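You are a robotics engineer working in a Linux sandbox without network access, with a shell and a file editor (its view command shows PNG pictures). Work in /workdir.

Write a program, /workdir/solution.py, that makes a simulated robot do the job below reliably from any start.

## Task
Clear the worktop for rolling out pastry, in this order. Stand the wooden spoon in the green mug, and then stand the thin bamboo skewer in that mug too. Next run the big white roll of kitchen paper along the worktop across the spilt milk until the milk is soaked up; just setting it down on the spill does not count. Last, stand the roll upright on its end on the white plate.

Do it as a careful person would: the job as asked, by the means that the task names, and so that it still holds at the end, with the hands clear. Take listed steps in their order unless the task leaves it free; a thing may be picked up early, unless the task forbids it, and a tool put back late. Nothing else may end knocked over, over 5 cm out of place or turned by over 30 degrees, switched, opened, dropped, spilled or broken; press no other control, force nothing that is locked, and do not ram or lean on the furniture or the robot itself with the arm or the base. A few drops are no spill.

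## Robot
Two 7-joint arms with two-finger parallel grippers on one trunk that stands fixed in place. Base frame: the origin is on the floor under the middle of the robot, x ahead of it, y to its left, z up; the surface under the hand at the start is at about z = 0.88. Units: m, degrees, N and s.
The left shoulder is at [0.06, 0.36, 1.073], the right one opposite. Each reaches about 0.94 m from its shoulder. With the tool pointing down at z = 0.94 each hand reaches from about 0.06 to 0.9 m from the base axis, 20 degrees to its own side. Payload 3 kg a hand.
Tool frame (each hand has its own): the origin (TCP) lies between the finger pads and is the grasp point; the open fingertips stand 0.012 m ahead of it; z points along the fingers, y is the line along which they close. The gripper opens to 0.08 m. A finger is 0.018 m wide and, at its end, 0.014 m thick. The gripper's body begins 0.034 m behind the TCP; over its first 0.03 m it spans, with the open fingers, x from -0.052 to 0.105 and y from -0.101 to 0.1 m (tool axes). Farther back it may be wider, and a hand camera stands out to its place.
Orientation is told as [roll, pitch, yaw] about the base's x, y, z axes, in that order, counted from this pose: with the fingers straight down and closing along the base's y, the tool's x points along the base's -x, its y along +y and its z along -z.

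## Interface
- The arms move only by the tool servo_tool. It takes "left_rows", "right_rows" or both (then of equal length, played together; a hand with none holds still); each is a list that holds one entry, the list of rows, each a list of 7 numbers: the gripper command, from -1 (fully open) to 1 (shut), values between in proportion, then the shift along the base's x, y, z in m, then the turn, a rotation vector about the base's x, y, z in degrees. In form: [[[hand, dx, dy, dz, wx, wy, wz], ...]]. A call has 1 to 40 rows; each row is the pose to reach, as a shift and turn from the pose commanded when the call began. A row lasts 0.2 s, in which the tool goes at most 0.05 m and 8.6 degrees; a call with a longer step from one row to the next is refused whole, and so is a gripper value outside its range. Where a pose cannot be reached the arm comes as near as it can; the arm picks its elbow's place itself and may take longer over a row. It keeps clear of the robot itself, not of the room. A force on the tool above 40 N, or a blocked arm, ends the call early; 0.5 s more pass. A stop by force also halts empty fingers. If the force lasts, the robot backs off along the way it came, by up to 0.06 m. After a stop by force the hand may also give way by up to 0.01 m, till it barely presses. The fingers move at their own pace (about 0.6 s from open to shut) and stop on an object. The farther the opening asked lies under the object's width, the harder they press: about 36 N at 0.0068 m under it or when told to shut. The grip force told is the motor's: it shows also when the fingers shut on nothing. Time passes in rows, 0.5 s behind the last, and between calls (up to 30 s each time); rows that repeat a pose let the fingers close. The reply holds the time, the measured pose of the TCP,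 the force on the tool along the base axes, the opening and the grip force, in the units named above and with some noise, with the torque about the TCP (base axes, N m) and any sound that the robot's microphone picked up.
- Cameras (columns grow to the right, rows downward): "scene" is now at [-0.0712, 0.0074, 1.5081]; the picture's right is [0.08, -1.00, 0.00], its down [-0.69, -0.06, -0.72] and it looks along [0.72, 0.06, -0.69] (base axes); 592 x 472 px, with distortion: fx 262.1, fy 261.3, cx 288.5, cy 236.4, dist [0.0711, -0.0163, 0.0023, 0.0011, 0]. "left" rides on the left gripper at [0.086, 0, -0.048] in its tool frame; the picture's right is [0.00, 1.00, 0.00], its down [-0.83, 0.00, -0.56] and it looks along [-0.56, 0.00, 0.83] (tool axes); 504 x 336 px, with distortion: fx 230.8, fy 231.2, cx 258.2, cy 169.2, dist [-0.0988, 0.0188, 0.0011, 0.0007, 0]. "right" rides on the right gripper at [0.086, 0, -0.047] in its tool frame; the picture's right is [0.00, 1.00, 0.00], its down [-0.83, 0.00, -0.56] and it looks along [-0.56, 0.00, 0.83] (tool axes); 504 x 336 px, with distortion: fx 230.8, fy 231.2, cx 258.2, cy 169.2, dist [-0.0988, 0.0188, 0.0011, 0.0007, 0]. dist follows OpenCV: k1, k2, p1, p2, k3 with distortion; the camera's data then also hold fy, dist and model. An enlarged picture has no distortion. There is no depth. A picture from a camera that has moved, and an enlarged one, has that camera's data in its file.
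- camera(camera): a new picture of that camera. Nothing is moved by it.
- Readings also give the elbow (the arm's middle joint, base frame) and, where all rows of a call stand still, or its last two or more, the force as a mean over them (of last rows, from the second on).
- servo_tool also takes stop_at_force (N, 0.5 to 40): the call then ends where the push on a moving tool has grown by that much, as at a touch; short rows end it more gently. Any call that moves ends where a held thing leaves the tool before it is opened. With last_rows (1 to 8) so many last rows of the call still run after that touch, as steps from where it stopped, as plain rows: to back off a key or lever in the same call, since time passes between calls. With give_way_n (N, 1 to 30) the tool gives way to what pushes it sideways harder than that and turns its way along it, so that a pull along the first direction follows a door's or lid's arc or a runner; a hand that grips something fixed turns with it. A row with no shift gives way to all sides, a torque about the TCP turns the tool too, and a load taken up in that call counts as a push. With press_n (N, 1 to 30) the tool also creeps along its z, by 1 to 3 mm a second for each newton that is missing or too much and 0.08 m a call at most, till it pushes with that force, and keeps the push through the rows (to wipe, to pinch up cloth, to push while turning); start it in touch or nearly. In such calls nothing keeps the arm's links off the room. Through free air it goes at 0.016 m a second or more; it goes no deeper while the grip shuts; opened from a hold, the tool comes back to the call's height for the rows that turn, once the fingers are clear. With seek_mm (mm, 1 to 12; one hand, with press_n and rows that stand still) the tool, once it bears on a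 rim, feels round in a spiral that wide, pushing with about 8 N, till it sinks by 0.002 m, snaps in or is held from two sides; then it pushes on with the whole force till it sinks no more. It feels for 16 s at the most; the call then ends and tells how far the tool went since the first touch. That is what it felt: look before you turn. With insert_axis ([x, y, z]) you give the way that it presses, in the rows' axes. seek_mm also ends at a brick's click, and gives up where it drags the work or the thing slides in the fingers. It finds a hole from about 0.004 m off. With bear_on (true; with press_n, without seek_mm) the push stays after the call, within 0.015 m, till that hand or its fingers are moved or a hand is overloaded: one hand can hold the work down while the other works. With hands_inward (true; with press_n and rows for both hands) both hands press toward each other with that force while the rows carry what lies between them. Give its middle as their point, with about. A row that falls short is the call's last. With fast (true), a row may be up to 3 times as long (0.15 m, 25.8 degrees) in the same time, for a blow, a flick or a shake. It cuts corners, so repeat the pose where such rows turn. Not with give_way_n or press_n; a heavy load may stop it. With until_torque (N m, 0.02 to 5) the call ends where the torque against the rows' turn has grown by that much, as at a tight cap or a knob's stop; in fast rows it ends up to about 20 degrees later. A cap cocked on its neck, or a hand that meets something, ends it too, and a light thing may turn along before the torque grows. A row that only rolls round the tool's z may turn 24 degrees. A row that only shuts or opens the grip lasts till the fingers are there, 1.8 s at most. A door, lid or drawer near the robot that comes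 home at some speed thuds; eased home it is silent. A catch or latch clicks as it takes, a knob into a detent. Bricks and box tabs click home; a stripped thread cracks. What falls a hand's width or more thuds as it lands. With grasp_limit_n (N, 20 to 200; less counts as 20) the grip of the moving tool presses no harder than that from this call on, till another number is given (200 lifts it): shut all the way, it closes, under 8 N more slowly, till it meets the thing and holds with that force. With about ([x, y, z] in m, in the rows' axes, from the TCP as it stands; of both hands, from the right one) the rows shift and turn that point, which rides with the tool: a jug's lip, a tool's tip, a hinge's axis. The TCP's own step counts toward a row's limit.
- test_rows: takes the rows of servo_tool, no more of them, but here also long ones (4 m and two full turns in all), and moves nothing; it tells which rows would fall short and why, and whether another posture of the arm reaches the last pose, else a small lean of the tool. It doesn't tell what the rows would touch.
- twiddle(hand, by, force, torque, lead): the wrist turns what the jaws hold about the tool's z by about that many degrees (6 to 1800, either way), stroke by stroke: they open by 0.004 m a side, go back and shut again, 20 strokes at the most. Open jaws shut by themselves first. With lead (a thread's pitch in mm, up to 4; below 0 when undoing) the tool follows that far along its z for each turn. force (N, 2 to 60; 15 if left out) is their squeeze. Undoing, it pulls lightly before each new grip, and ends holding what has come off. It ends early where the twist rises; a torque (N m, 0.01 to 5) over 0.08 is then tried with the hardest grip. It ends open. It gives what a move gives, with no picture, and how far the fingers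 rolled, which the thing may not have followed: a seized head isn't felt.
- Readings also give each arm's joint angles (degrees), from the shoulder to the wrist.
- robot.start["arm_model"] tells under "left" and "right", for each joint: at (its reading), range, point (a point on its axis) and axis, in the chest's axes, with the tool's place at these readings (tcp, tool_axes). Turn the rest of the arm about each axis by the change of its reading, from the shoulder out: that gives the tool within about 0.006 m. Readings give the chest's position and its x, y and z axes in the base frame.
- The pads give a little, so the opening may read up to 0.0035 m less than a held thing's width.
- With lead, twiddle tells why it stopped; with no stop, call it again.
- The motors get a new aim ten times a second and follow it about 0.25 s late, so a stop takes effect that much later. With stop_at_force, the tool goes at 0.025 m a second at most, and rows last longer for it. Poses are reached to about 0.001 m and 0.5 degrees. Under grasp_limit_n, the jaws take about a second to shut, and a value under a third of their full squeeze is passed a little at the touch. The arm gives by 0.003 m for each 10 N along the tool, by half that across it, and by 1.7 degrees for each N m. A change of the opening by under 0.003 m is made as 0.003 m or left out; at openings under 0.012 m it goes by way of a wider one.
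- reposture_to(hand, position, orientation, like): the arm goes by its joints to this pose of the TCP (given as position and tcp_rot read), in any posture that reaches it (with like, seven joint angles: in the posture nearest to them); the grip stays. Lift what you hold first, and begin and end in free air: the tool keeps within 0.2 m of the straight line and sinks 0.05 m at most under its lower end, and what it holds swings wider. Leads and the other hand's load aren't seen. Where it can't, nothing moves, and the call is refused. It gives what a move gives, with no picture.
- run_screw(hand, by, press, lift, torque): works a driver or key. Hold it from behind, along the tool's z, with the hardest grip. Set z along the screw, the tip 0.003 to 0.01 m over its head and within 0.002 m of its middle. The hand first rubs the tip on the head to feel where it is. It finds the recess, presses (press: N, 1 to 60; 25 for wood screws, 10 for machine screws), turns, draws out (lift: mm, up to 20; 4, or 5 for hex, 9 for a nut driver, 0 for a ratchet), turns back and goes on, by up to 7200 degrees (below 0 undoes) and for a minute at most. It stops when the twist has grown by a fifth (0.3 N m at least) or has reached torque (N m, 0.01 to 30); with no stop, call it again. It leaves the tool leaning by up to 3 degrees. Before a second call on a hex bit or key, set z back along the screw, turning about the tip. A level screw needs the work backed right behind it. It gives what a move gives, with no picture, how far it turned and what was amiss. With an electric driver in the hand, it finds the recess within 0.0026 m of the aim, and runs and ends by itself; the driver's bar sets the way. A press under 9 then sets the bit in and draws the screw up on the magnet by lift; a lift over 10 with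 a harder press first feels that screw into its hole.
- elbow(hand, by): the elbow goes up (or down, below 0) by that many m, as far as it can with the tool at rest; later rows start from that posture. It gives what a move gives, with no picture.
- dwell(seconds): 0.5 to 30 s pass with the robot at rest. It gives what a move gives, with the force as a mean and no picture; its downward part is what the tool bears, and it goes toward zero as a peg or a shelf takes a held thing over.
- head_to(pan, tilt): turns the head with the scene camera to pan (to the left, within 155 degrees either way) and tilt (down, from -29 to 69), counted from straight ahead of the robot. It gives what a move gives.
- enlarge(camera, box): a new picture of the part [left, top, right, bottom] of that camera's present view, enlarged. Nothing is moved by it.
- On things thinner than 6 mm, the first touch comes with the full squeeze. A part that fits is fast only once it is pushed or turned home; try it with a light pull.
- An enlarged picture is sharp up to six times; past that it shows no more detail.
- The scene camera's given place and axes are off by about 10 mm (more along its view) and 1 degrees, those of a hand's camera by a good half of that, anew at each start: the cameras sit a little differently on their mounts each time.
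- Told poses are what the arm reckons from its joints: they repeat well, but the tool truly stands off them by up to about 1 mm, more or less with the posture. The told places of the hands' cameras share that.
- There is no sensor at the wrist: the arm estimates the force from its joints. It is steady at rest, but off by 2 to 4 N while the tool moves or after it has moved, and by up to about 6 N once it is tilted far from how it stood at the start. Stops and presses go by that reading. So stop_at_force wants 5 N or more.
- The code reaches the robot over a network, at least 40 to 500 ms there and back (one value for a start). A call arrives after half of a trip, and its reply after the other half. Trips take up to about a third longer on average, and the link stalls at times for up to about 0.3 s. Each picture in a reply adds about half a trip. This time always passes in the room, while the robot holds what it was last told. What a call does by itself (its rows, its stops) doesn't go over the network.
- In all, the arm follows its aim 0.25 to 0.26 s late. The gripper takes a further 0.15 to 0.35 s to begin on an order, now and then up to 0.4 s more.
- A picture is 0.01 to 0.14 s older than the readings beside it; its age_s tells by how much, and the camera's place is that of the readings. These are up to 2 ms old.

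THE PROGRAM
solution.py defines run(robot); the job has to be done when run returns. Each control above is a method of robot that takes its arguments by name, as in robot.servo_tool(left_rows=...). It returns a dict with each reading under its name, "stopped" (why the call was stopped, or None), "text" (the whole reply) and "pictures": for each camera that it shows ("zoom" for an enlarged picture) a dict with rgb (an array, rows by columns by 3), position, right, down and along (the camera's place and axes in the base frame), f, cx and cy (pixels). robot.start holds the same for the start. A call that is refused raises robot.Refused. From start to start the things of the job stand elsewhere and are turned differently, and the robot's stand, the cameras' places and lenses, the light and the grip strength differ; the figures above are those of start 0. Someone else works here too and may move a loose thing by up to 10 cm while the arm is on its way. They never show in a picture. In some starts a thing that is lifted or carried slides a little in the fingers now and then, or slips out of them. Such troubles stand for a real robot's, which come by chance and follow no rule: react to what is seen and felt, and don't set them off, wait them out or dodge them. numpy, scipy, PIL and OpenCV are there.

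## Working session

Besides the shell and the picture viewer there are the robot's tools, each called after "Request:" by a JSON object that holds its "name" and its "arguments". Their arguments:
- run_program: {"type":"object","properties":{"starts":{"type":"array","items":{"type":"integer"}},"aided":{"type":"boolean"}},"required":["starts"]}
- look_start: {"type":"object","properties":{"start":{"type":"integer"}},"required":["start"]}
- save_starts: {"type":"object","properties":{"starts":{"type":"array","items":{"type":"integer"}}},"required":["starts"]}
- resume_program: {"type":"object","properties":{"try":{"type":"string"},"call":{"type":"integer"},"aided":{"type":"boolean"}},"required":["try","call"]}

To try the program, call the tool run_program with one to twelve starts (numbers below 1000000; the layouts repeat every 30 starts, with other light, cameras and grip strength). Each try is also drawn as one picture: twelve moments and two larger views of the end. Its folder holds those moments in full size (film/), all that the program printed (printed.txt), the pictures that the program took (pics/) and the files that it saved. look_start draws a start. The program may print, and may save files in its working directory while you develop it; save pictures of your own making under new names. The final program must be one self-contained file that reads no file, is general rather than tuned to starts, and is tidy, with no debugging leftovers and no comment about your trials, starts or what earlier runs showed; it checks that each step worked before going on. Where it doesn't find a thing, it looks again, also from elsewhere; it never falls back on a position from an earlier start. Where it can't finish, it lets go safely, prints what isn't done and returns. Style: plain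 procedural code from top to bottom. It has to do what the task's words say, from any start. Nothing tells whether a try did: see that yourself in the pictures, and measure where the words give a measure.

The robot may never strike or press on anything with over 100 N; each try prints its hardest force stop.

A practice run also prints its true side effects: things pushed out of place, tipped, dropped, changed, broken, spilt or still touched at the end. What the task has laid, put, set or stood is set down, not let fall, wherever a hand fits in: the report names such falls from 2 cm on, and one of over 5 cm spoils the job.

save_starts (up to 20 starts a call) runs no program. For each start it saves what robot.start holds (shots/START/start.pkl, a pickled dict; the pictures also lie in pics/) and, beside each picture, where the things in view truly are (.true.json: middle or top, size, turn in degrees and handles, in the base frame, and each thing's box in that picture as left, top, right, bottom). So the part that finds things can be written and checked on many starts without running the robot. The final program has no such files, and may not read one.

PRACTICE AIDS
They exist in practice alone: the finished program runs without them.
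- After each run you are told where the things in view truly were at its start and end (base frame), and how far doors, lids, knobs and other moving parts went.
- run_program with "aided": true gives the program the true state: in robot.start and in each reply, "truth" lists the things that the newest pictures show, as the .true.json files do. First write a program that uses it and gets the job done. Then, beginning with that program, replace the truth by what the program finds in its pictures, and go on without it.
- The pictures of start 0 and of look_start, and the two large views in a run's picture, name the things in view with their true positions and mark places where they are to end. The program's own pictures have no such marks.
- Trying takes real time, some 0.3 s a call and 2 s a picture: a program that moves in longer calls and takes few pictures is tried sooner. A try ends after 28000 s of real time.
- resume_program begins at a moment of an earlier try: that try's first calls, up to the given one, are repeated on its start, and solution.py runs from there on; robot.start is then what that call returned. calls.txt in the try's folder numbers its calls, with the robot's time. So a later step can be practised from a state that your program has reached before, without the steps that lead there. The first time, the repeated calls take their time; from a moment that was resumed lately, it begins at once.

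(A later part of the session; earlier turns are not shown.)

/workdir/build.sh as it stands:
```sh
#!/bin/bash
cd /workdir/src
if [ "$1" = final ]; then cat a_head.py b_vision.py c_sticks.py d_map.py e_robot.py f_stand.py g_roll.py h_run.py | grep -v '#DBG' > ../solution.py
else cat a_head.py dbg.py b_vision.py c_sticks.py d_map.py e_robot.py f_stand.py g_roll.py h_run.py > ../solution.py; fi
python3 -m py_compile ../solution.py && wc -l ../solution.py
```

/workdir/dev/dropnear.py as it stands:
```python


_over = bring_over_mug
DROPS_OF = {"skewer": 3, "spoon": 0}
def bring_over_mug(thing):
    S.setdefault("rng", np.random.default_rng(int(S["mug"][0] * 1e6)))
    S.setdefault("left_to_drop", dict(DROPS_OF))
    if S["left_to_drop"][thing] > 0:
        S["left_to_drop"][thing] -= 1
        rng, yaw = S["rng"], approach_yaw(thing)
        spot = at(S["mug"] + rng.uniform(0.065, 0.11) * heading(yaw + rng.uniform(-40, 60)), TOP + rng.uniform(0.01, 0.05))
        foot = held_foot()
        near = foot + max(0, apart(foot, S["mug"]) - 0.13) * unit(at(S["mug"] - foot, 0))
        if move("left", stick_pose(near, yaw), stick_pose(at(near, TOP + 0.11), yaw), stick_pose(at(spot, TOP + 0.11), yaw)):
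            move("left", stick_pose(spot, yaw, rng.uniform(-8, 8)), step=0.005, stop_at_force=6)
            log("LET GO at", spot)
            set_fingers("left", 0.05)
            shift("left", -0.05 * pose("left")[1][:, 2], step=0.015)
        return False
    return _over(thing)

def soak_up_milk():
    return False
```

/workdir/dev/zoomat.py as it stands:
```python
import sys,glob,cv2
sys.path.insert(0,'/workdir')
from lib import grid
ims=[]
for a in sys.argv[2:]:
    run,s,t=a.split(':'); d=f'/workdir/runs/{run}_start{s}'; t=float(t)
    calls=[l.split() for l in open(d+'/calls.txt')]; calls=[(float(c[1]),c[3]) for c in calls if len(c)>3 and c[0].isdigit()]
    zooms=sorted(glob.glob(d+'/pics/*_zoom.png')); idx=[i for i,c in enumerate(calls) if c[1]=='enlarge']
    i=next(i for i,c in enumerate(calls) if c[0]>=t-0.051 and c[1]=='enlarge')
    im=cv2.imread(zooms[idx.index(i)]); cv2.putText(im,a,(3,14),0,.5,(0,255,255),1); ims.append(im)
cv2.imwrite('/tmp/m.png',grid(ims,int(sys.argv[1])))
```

```bash
cd /workdir && ./build.sh && cat dev/dropnear.py >> solution.py && python3 -m py_compile solution.py && cat ev sm lg
```

```text
1361 ../solution.py
#!/bin/bash
# compact events after the spoon stands
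for s in "${@:2}"; do echo "== $s"; ./lg $1 $s | sed -n "/${FROM:-DONE stand the spoon}/,\$p" | grep -E 'LET GO|plan|low look None|attempt|left the|OOR|passed its|blocked|lying.*None|REFUSED' | sed -E -e 's/ [lr] \[([^]]*)\].*(held thing left the tool|OOR|passed its limit|blocked).*/ \2 \1/' -e 's/plan cost/c/; s/,0\.88\]/]/; s/length/l/; s/ backward 0.0//; s/pitch/p/; s/width/w/; s/ready ([01])\.0/r\1/; s/point //; s/(yaw -?[0-9]+)\.[0-9]+/\1/; s/attempt (skewer|spoon) /A /; s/LET GO.*/LETGO/' | awk '{t=$1; $1=""; k=$0; if ($2=="c") {k=$5 $6 $9 $10 $11 $12}; if (k!=last) printf "%s%s |", int(t), $0; last=k}' | cut -c1-${W:-1500}; echo; done
#!/bin/bash
# summary of events per start
for d in runs/$1_start*; do s=${d##*start}; echo "== $s: $(./lg $1 $s | grep -E 'left the|attempt.*False|OOR|REFUSED|passed its|None|standing skewer|milk left|locate.* [0-9]{2,}\.[0-9]$|blocked' | sed -E -e 's/ [lr] \[.*(held thing left the tool|OOR|passed its limit|blocked).*/ \1/' -e 's/standing skewer/sk/' -e 's/\[[^]]*\] ([0-9.]+)$/\1/' -e 's/milk left cm2 ([0-9]+)[.0-9]*/milk \1/' -e 's/held thing left the tool/DROP/' | cut -c1-60 | head -${2:-14} | tr '\n' '|')"; done
#!/bin/bash
# lg RUN START from to [all]
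f=runs/$1_start$2/log.txt
awk -v a=${3:-0} -v b=${4:-9999} '$1>=a && $1<=b' $f | sed -e 's/; the commanded pose[^;]*\(heard\|$\)/ \1/' -e 's/the force on the tool changed by as much as was asked/FORCE/' -e 's/hand out of reach, approached as far as the arm can/OOR/' -e 's/, /,/g' -e 's/  */ /g' -e 's/array//g' | if [ -z "$5" ]; then grep -E -v '^[0-9.]+ [lr] \[.*\] ?$' ; else cat; fi | cut -c1-210
```

Request:
{"name": "run_program", "arguments": {"starts": [3], "aided": true}}

```text
start 3: the program ran to its end; ended at 377 s after 194 calls; force stops 0; side effects: none; picture: runs/035_start3/film.png
truly, at the start (base frame, m): wooden spoon middle [0.695, 0.352, 0.888], turned -97.0 degrees; mug middle [0.821, 0.078, 0.927], turned -129.0 degrees; bamboo skewer middle [0.599, 0.325, 0.882], turned 79.0 degrees; kitchen roll middle [0.604, -0.1, 0.995], turned -102.0 degrees; side plate middle [0.69, -0.3, 0.89], turned -90.0 degrees; teaspoon middle [0.85, 0.31, 0.887], turned -82.0 degrees; loaf tin middle [0.955, -0.145, 0.915], turned 2.0 degrees; whisk middle [0.835, 0.56, 0.907], turned -87.0 degrees
truly, at the end (base frame, m): wooden spoon middle [0.86, 0.049, 1.012], turned 121.0 degrees; mug middle [0.821, 0.078, 0.927], turned -129.0 degrees; bamboo skewer middle [0.835, 0.06, 0.973], turned 129.0 degrees; kitchen roll middle [0.604, -0.1, 0.995], turned -102.0 degrees; side plate middle [0.69, -0.3, 0.89], turned -90.0 degrees; oven glove middle [0.656, -0.569, 0.894], turned -86.0 degrees; whisk middle [0.835, 0.56, 0.907], turned -87.0 degrees
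truly, parts that move: baking cupboard drawer slides from 0 (shut) to 475 (open) mm: 0 at the start, 0 to 0 on the way, 0 at the end
Not done: soak up the milk; stand the roll on the plate
```

```bash
cd /workdir && W=3000 ./ev 035 3
```

```text
== 3
123 c 0.0 [0.588,0.26] l 0.165 yaw 79 p 0.0 askew 0.0 r1 |164 LETGO |167 A True False |182 c 0.185 [0.723,0.252] l 0.165 yaw -85 p 0.0 askew 0.0 r1 |228 LETGO |231 A True False |245 c 0.53 [0.721,0.177] l 0.185 yaw -78 p 0.0 askew 0.0 r1 |291 LETGO |295 A True False |309 c 0.16 [0.708,0.305] l 0.165 yaw -59 p 0.0 askew 0.0 r1 |360 A True True |
```

Request:
{"name": "run_program", "arguments": {"starts": [1,2,12,18,20,21], "aided": true}}

```text
start 1: the program ran to its end; ended at 441 s after 255 calls; force stops 0; side effects: none; picture: runs/036_start1/film.png
truly, at the start (base frame, m): wooden spoon middle [0.601, 0.543, 0.888], turned -145.0 degrees; mug middle [0.801, 0.113, 0.927], turned -98.0 degrees; bamboo skewer middle [0.572, 0.326, 0.882], turned 80.0 degrees; kitchen roll middle [0.578, -0.075, 0.995], turned -151.0 degrees; side plate middle [0.64, -0.3, 0.89], turned -90.0 degrees; teaspoon middle [0.8, 0.31, 0.887], turned -82.0 degrees; whisk middle [0.785, 0.56, 0.907], turned -87.0 degrees
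truly, at the end (base frame, m): wooden spoon middle [0.836, 0.09, 1.012], turned 126.0 degrees; mug middle [0.801, 0.113, 0.927], turned -98.0 degrees; bamboo skewer middle [0.812, 0.099, 0.974], turned -46.0 degrees; kitchen roll middle [0.578, -0.075, 0.995], turned -151.0 degrees; side plate middle [0.64, -0.3, 0.89], turned -90.0 degrees; whisk middle [0.785, 0.56, 0.907], turned -87.0 degrees; teaspoon middle [0.8, 0.31, 0.887], turned -82.0 degrees; oven door middle [0.997, -0.462, 1.023], turned to -0.0 degrees (shut 0.0, open 88.0); oven glove middle [0.606, -0.569, 0.894], turned -86.0 degrees
truly, parts that move: oven door turns from 0 (shut) to 88 (open) degrees: -0 at the start, -0 to -0 on the way, -0 at the end; top tool cabinet drawer slides from 0 (shut) to 475 (open) mm: 0 at the start, 0 to 0 on the way, 0 at the end; second tool cabinet drawer slides from 0 (shut) to 475 (open) mm: 0 at the start, 0 to 0 on the way, 0 at the end; baking cupboard drawer slides from 0 (shut) to 475 (open) mm: 0 at the start, 0 to 0 on the way, 0 at the end
Not done: soak up the milk; stand the roll on the plate

start 2: the program ran to its end; ended at 331 s after 261 calls; force stops 0; side effects: none; picture: runs/036_start2/film.png
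truly, at the start (base frame, m): wooden spoon middle [0.688, 0.407, 0.888], turned -98.0 degrees; mug middle [0.768, 0.172, 0.927], turned 39.0 degrees; bamboo skewer middle [0.545, 0.349, 0.882], turned -64.0 degrees; kitchen roll middle [0.575, -0.029, 0.995], turned 18.0 degrees; side plate middle [0.644, -0.22, 0.89], turned -86.0 degrees
truly, at the end (base frame, m): wooden spoon middle [0.779, 0.115, 1.012], turned 122.0 degrees; mug middle [0.768, 0.172, 0.927], turned 39.0 degrees; bamboo skewer middle [0.718, 0.075, 0.882], turned 124.0 degrees; kitchen roll middle [0.575, -0.029, 0.995], turned 18.0 degrees; side plate middle [0.644, -0.22, 0.89], turned -86.0 degrees; oven glove middle [0.606, -0.519, 0.894], turned -86.0 degrees; teaspoon middle [0.8, 0.36, 0.887], turned -82.0 degrees; oven door middle [0.997, -0.412, 1.023], turned to -0.0 degrees (shut 0.0, open 88.0); whisk middle [0.785, 0.61, 0.907], turned -87.0 degrees
truly, parts that move: oven door turns from 0 (shut) to 88 (open) degrees: -0 at the start, -0 to -0 on the way, -0 at the end; baking cupboard drawer slides from 0 (shut) to 475 (open) mm: 0 at the start, 0 to 0 on the way, 0 at the end; top tool cabinet drawer slides from 0 (shut) to 475 (open) mm: 0 at the start, 0 to 0 on the way, 0 at the end
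Not done: stand the skewer in the mug; soak up the milk; stand the roll on the plate

start 12: the program ran to its end; ended at 408 s after 195 calls; force stops 0; side effects: none; picture: runs/036_start12/film.png
truly, at the start (base frame, m): wooden spoon middle [0.649, 0.471, 0.888], turned 87.0 degrees; mug middle [0.782, 0.176, 0.927], turned -65.0 degrees; bamboo skewer middle [0.537, 0.37, 0.882], turned 87.0 degrees; kitchen roll middle [0.607, -0.048, 0.995], turned 148.0 degrees; side plate middle [0.578, -0.243, 0.89], turned -177.0 degrees
truly, at the end (base frame, m): wooden spoon middle [0.805, 0.15, 1.012], turned 127.0 degrees; mug middle [0.782, 0.176, 0.927], turned -65.0 degrees; bamboo skewer middle [0.802, 0.169, 0.983], turned -86.0 degrees; kitchen roll middle [0.607, -0.048, 0.995], turned 148.0 degrees; side plate middle [0.578, -0.243, 0.89], turned -177.0 degrees; oven glove middle [0.607, -0.519, 0.894], turned -86.0 degrees; teaspoon middle [0.8, 0.36, 0.887], turned -82.0 degrees; oven door middle [0.997, -0.411, 1.023], turned to -0.0 degrees (shut 0.0, open 88.0); whisk middle [0.785, 0.61, 0.907], turned -87.0 degrees
truly, parts that move: oven door turns from 0 (shut) to 88 (open) degrees: -0 at the start, -0 to -0 on the way, -0 at the end; baking cupboard drawer slides from 0 (shut) to 475 (open) mm: 0 at the start, 0 to 0 on the way, 0 at the end
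Not done: soak up the milk; stand the roll on the plate

start 18: the program ran to its end; ended at 538 s after 277 calls; force stops 0; side effects: none; picture: runs/036_start18/film.png
truly, at the start (base frame, m): wooden spoon middle [0.696, 0.312, 0.888], turned 90.0 degrees; mug middle [0.888, -0.01, 0.927], turned -89.0 degrees; bamboo skewer middle [0.598, 0.41, 0.882], turned 66.0 degrees; kitchen roll middle [0.605, -0.112, 0.995], turned 28.0 degrees; side plate middle [0.69, -0.35, 0.89], turned -90.0 degrees; loaf tin middle [0.955, -0.195, 0.915], turned 2.0 degrees
truly, at the end (base frame, m): wooden spoon middle [0.912, -0.039, 1.012], turned 117.0 degrees; mug middle [0.888, -0.01, 0.927], turned -89.0 degrees; bamboo skewer middle [0.888, -0.026, 0.975], turned 129.0 degrees; kitchen roll middle [0.605, -0.112, 0.995], turned 28.0 degrees; side plate middle [0.69, -0.35, 0.89], turned -90.0 degrees; whisk middle [0.835, 0.51, 0.907], turned -87.0 degrees
truly, parts that move: baking cupboard drawer slides from 0 (shut) to 475 (open) mm: 0 at the start, 0 to 0 on the way, 0 at the end; top tool cabinet drawer slides from 0 (shut) to 475 (open) mm: 0 at the start, 0 to 0 on the way, 0 at the end
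Not done: soak up the milk; stand the roll on the plate

start 20: the program ran to its end; ended at 688 s after 523 calls; force stops 0; side effects: none; picture: runs/036_start20/film.png
truly, at the start (base frame, m): wooden spoon middle [0.699, 0.305, 0.888], turned -81.0 degrees; mug middle [0.84, 0.152, 0.927], turned -90.0 degrees; bamboo skewer middle [0.592, 0.375, 0.882], turned 72.0 degrees; kitchen roll middle [0.732, -0.085, 0.995], turned -113.0 degrees; side plate middle [0.627, -0.279, 0.89], turned -180.0 degrees
truly, at the end (base frame, m): wooden spoon middle [0.869, 0.127, 1.012], turned 126.0 degrees; mug middle [0.84, 0.151, 0.927], turned -89.0 degrees; bamboo skewer middle [0.761, 0.267, 0.929], turned -56.0 degrees; kitchen roll middle [0.732, -0.085, 0.995], turned -113.0 degrees; side plate middle [0.627, -0.279, 0.89], turned -180.0 degrees; oven glove middle [0.656, -0.569, 0.894], turned -86.0 degrees; whisk middle [0.835, 0.56, 0.907], turned -87.0 degrees
truly, parts that move: baking cupboard drawer slides from 0 (shut) to 475 (open) mm: 0 at the start, 0 to 0 on the way, 0 at the end
Not done: stand the skewer in the mug; soak up the milk; stand the roll on the plate

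start 21: the program ran to its end; ended at 378 s after 195 calls; force stops 0; side effects: none; picture: runs/036_start21/film.png
truly, at the start (base frame, m): wooden spoon middle [0.648, 0.399, 0.888], turned 84.0 degrees; mug middle [0.79, 0.186, 0.927], turned -5.0 degrees; bamboo skewer middle [0.573, 0.378, 0.882], turned 89.0 degrees; kitchen roll middle [0.668, -0.017, 0.995], turned -101.0 degrees; side plate middle [0.637, -0.227, 0.89], turned -3.0 degrees; loaf tin middle [0.905, -0.095, 0.915], turned 2.0 degrees; pastry brush middle [0.88, -0.195, 0.886], turned -2.0 degrees
truly, at the end (base frame, m): wooden spoon middle [0.801, 0.144, 1.012], turned 124.0 degrees; mug middle [0.79, 0.186, 0.927], turned -5.0 degrees; bamboo skewer middle [0.8, 0.168, 0.978], turned -82.0 degrees; kitchen roll middle [0.668, -0.017, 0.995], turned -101.0 degrees; side plate middle [0.637, -0.227, 0.89], turned -3.0 degrees; oven glove middle [0.606, -0.519, 0.894], turned -86.0 degrees; teaspoon middle [0.8, 0.36, 0.887], turned -82.0 degrees; oven door middle [0.997, -0.412, 1.023], turned to -0.0 degrees (shut 0.0, open 88.0); whisk middle [0.785, 0.61, 0.907], turned -87.0 degrees
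truly, parts that move: oven door turns from 0 (shut) to 88 (open) degrees: -0 at the start, -0 to -0 on the way, -0 at the end; baking cupboard drawer slides from 0 (shut) to 475 (open) mm: 0 at the start, 0 to 0 on the way, 0 at the end
Not done: soak up the milk; stand the roll on the plate
```

```bash
cd /workdir && W=2500 ./ev 036 1 2 12 18 20 21
```

```text
== 1
137 c 0.002 [0.561,0.26] l 0.165 yaw 80 p 0.0 askew 0.0 r1 |175 LETGO |178 A True False |193 c 0.183 [0.705,0.352] l 0.165 yaw -59 p 0.0 askew 0.0 r1 |233 LETGO |236 A True False |251 c 0.182 [0.693,0.357] l 0.165 yaw -57 p 0.0 askew 0.0 r1 |290 LETGO |294 A True False |307 c 4.763 [0.729,0.024] l 0.055 yaw -85 p -12.0 askew -12.0 r0 |327 A False False |336 c 4.845 [0.729,0.164] l 0.005 yaw 90 p 48.0 askew 0.0 r0 |346 c 6.091 [0.728,0.161] l 0.005 yaw 90 p 32.0 askew 12.0 r0 |364 A False False |379 c 0.208 [0.707,0.26] l 0.165 yaw -77 p 0.0 askew 0.0 r1 |426 A True True |

== 2
132 c 0.256 [0.52,0.398] l 0.155 yaw -64 p 0.0 askew 0.0 r1 |136 c 0.028 [0.517,0.406] l 0.165 yaw -64 p 0.0 askew 0.0 r1 |171 LETGO |175 A True False |188 c 0.958 [0.64,0.19] l 0.185 yaw -56 p 0.0 askew 0.0 r1 |195 plan None |195 A False False |202 c 1.093 [0.643,0.182] l 0.185 yaw -55 p 0.0 askew 0.0 r1 |208 plan None |208 A False False |215 c 1.093 [0.643,0.183] l 0.185 yaw -55 p 0.0 askew 0.0 r1 |220 plan None |220 A False False |228 c 1.093 [0.643,0.182] l 0.185 yaw -55 p 0.0 askew 0.0 r1 |233 plan None |233 A False False |241 c 1.093 [0.643,0.182] l 0.185 yaw -55 p 0.0 askew 0.0 r1 |246 plan None |246 A False False |253 c 1.093 [0.643,0.183] l 0.185 yaw -55 p 0.0 askew 0.0 r1 |259 plan None |259 A False False |266 c 1.054 [0.643,0.183] l 0.185 yaw -55 p 0.0 askew 0.0 r1 |271 plan None |271 A False False |279 c 1.093 [0.643,0.182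] l 0.185 yaw -55 p 0.0 askew 0.0 r1 |284 plan None |284 A False False |291 c 1.093 [0.643,0.182] l 0.185 yaw -55 p 0.0 askew 0.0 r1 |297 plan None |297 A False False |304 c 1.093 [0.643,0.183] l 0.185 yaw -55 p 0.0 askew 0.0 r1 |310 plan None |310 A False False |317 c 1.093 [0.643,0.182] l 0.185 yaw -55 p 0.0 askew 0.0 r1 |322 plan None |322 A False False |

== 12
133 c 0.004 [0.534,0.305] l 0.165 yaw 87 p 0.0 askew 0.0 r1 |177 LETGO |182 A True False |199 c 0.159 [0.604,0.345] l 0.165 yaw -54 p 0.0 askew 0.0 r1 |247 LETGO |251 A True False |267 c 0.164 [0.65,0.411] l 0.165 yaw -52 p 0.0 askew 0.0 r1 |314 LETGO |318 A True False |333 c 0.304 [0.723,0.316] l 0.185 yaw -29 p 0.0 askew 0.0 r1 |390 A True True |

== 18
179 c 0.025 [0.571,0.35] l 0.165 yaw 66 p 0.0 askew 0.0 r1 |216 held thing left the tool 0.7467,0.2342,1.0698 |216 A True False |231 c 0.193 [0.808,0.19] l 0.165 yaw -50 p 0.0 askew 0.0 r1 |266 held thing left the tool 0.5995,0.4709,0.9515 |266 A False False |274 c 0.154 [0.606,0.487] l 0.165 yaw -35 p 0.0 askew 0.0 r1 |324 LETGO |329 A True False |343 c 0.222 [0.818,0.23] l 0.165 yaw -62 p 0.0 askew 0.0 r1 |398 LETGO |402 A True False |416 c 0.356 [0.802,0.099] l 0.185 yaw -77 p 0.0 askew 0.0 r1 |451 held thing left the tool 0.578,0.4724,0.9524 |451 A False False |459 c 0.149 [0.6,0.48] l 0.165 yaw -31 p 0.0 askew 0.0 r1 |518 A True True |

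== 20
116 c 0.014 [0.575,0.311] l 0.165 yaw 71 p 0.0 askew 0.0 r1 |154 LETGO |158 A True False |171 c 0.199 [0.809,0.282] l 0.165 yaw -46 p 0.0 askew 0.0 r1 |211 LETGO |215 A True False |230 c 0.148 [0.782,0.305] l 0.165 yaw -24 p 0.0 askew 0.0 r1 |278 A False False |286 c 0.293 [0.764,0.314] l 0.185 yaw -24 p 0.0 askew 0.0 r1 |334 A False False |341 c 0.612 [0.801,0.297] l 0.145 yaw -24 p 0.0 askew 0.0 r1 |364 c 1.811 [0.819,0.289] l 0.125 yaw -24 p 0.0 askew 0.0 r0 |372 c 8.774 [0.787,0.218] l 0.005 yaw 120 p 48.0 askew -24.0 r0 |375 OOR 0.7644,0.29,1.2088 |375 A False False |377 OOR 0.7629,0.2899,1.2116 |380 c 0.163 [0.765,0.27] l 0.165 yaw -53 p 0.0 askew 0.0 r1 |424 A False False |431 c 3.289 [0.763,0.315] l 0.185 yaw -24 p 0.0 askew 0.0 r1 |480 A False False |487 c 0.163 [0.765,0.27] l 0.165 yaw -53 p 0.0 askew 0.0 r1 |492 c 3.581 [0.799,0.298] l 0.145 yaw -24 p 0.0 askew 0.0 r1 |497 plan None |497 A False False |504 c 0.159 [0.765,0.271] l 0.165 yaw -53 p 0.0 askew 0.0 r1 |510 c 3.581 [0.799,0.298] l 0.145 yaw -24 p 0.0 askew 0.0 r1 |523 c 12.325 [0.791,0.222] l 0.005 yaw 122 p 48.0 askew -36.0 r0 |526 OOR 0.7608,0.2951,1.2083 |526 A False False |528 OOR 0.7592,0.2951,1.211 |531 c 3.845 [0.818,0.29] l 0.125 yaw -24 p -12.0 askew 0.0 r0 |545 c 3.866 [0.835,0.281] l 0.105 yaw -24 p 0.0 askew -12.0 r0 |554 c 2.699 [0.766,0.231] l 0.195 yaw -65 p -12.0 askew 0.0 r0 |559 c 0.204 [0.749,0.321] l 0.175 yaw -24 p 0.0 askew 0.0 r1 |564 c 5.006 [0.782,0.306] l 0.165 yaw -24 p -12.0 askew 0.0 r0 |569 A False False |576 c 0.165 [0.765,0.27] l 0.165 yaw -53 p 0.0 askew 0.0 r1 |581 c 5.145 [0.8,0.298] l 0.145 yaw -24 p -12.0 askew 0.0 r0 |622 A False False |630 c 5.165 [0.764,0.315] l 0.185 yaw -24 p -12.0 askew 0.0 r0 |679 A False False |

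== 21
126 c 0.005 [0.572,0.31] l 0.165 yaw 88 p 0.0 askew 0.0 r1 |166 LETGO |170 A True False |185 c 0.162 [0.634,0.387] l 0.165 yaw -53 p 0.0 askew 0.0 r1 |229 LETGO |232 A True False |247 c 0.18 [0.735,0.313] l 0.165 yaw -43 p 0.0 askew 0.0 r1 |291 LETGO |295 A True False |310 c 0.162 [0.618,0.394] l 0.165 yaw -52 p 0.0 askew 0.0 r1 |361 A True True |
```

```bash
cd /workdir && ./lg 036 2 170 225; python3 dev/zoomat.py 3 036:2:188 036:2:195 036:20:231 036:20:345 036:1:336 036:1:352
```

```text
171.9 LET GO at [0.6571 0.1645 0.9059]
175.3 attempt skewer True False
188.8 locate mug [0.7533 0.1592 0.975 ] 0.6
188.8 locate roll [ 0.5737 -0.0297 1.11 ] 0.7
188.8 lying skewer [[0.7421 0.0362 0.882 ] [0.6321 0.2021 0.882 ]]
188.8 plan cost 0.958 point [0.64,0.19,0.88] length 0.185 yaw -56.432 pitch 0.0 askew 0.0 ready 1.0 backward 0.0
195.3 lying skewer [[ 0.7775 -0.0133 0.882 ] [ 0.6655 0.1512 0.882 ]]
195.3 plan None
195.3 attempt skewer False False
202.8 locate mug [0.7532 0.1595 0.975 ] 0.4
202.8 locate roll [ 0.5738 -0.0296 1.11 ] 0.1
202.8 lying skewer [[0.7473 0.0293 0.882 ] [0.6354 0.1939 0.882 ]]
202.8 plan cost 1.093 point [0.643,0.182,0.88] length 0.185 yaw -55.782 pitch 0.0 askew 0.0 ready 1.0 backward 0.0
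208.2 lying skewer [[ 0.7776 -0.014 0.882 ] [ 0.6657 0.1506 0.882 ]]
208.2 plan None
208.2 attempt skewer False False
215.4 locate mug [0.7531 0.1593 0.975 ] 0.2
215.4 locate roll [ 0.5737 -0.0297 1.11 ] 0.2
215.4 lying skewer [[0.7472 0.0297 0.882 ] [0.6352 0.1942 0.882 ]]
215.4 plan cost 1.093 point [0.643,0.183,0.88] length 0.185 yaw -55.752 pitch 0.0 askew 0.0 ready 1.0 backward 0.0
220.9 lying skewer [[ 0.7782 -0.0144 0.882 ] [ 0.6662 0.1501 0.882 ]]
220.9 plan None
220.9 attempt skewer False False
```

View /tmp/m.png

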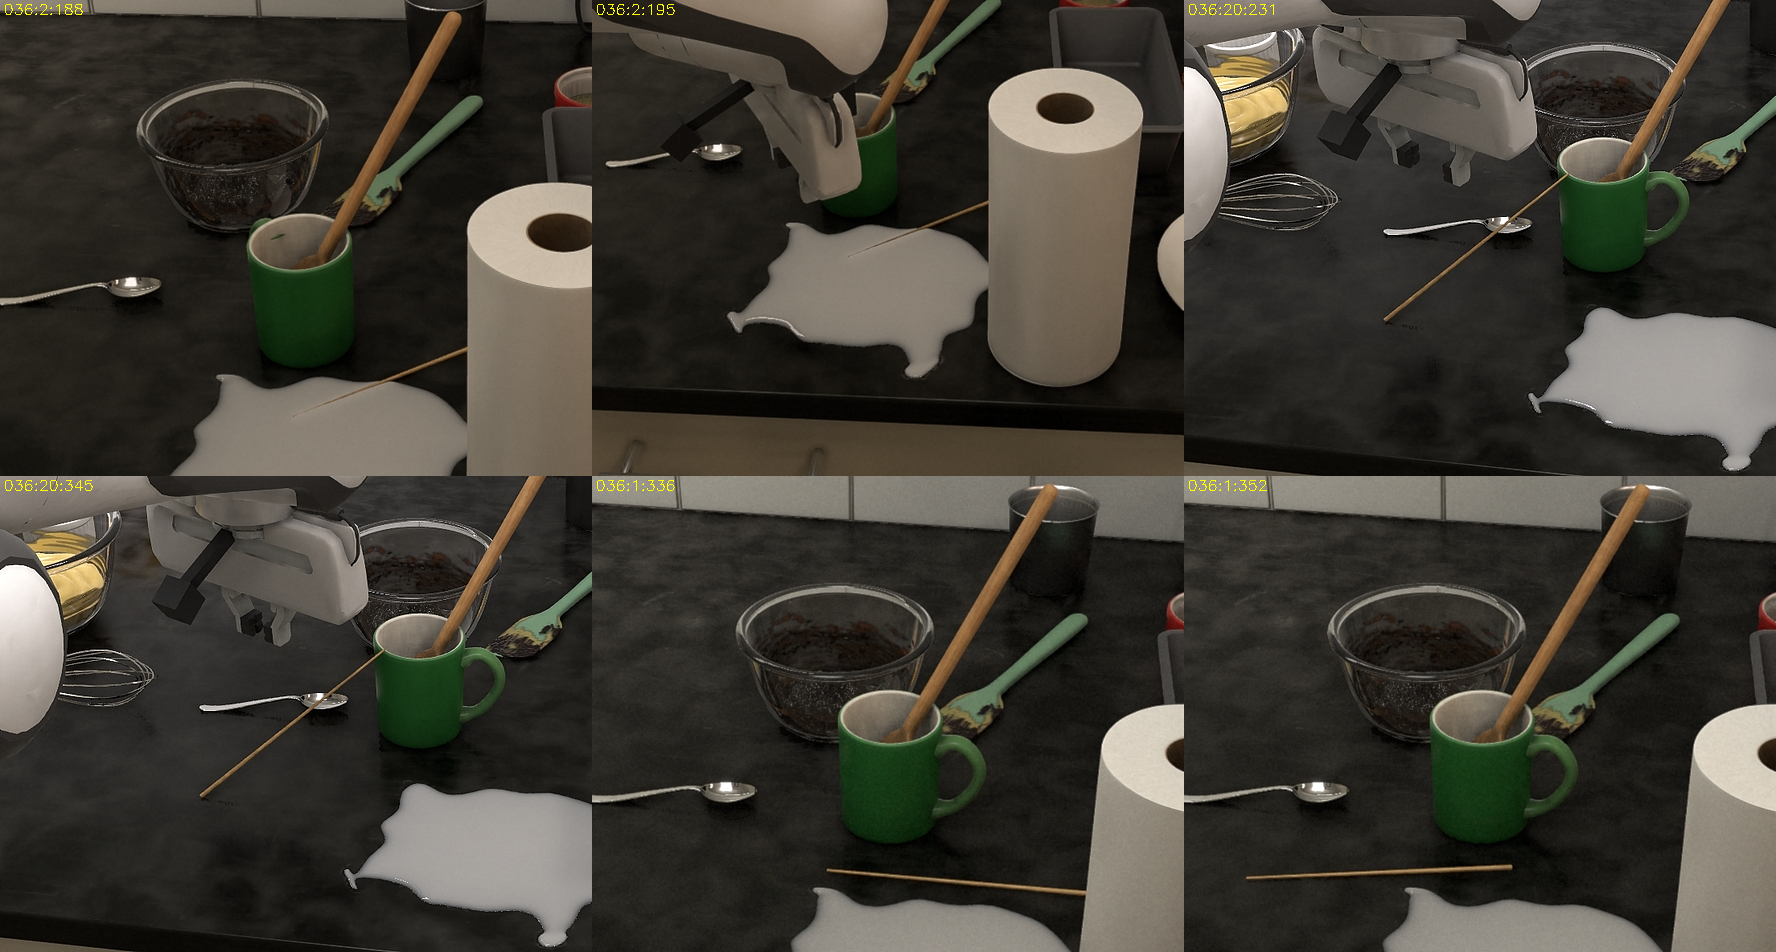

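View /workdir/runs/036_start2/film.png

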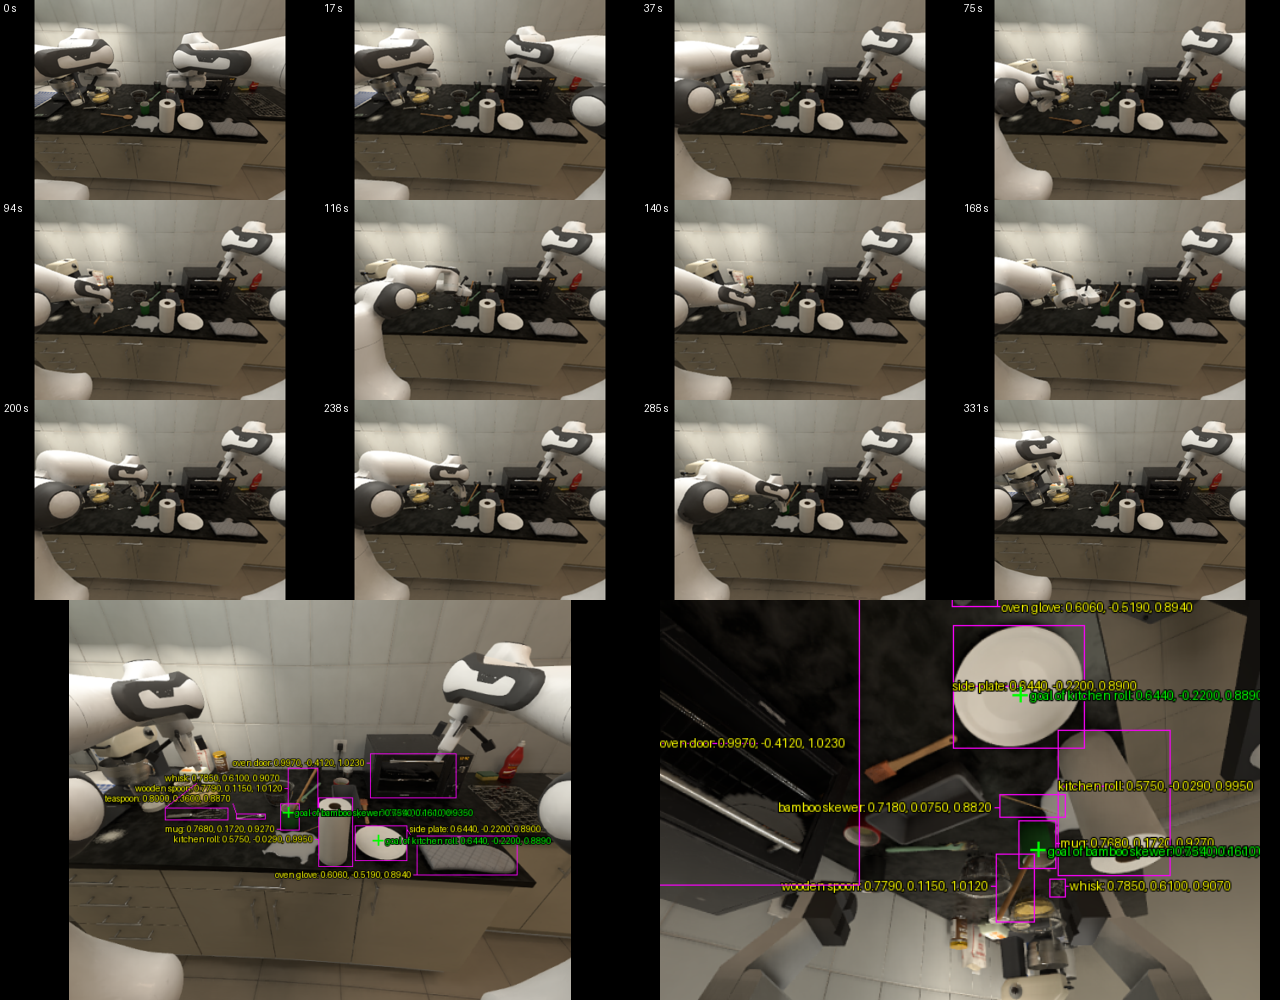

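```bash
cd /workdir && ./build.sh final && awk 'length>120' solution.py | wc -l && grep -n -E 'DBG|log\(|trace\(|keep\(|open\(|pickle|truth' solution.py; python3 - <<'E'
import ast,re
src=open('/workdir/solution.py').read()
t=ast.parse(src)
names=[n.name for n in t.body if isinstance(n,ast.FunctionDef)]
for n in t.body:
    if isinstance(n,ast.Assign):
        for tg in n.targets:
            names+= [e.id for e in (tg.elts if isinstance(tg,ast.Tuple) else [tg])]
print([n for n in names if len(re.findall(r'\b'+n+r'\b',src))<2])
E
python3 -m pyflakes solution.py 2>&1 | head; cp solution.py final_037.py; rm -rf src_037; cp -r src src_037
```

```text
1324 ../solution.py
0
158:    level = np.log(grey + 8)
231:    level = blur(np.log(colours.mean(2) + 10), 1)
[]
python3.13: No module named pyflakes
```

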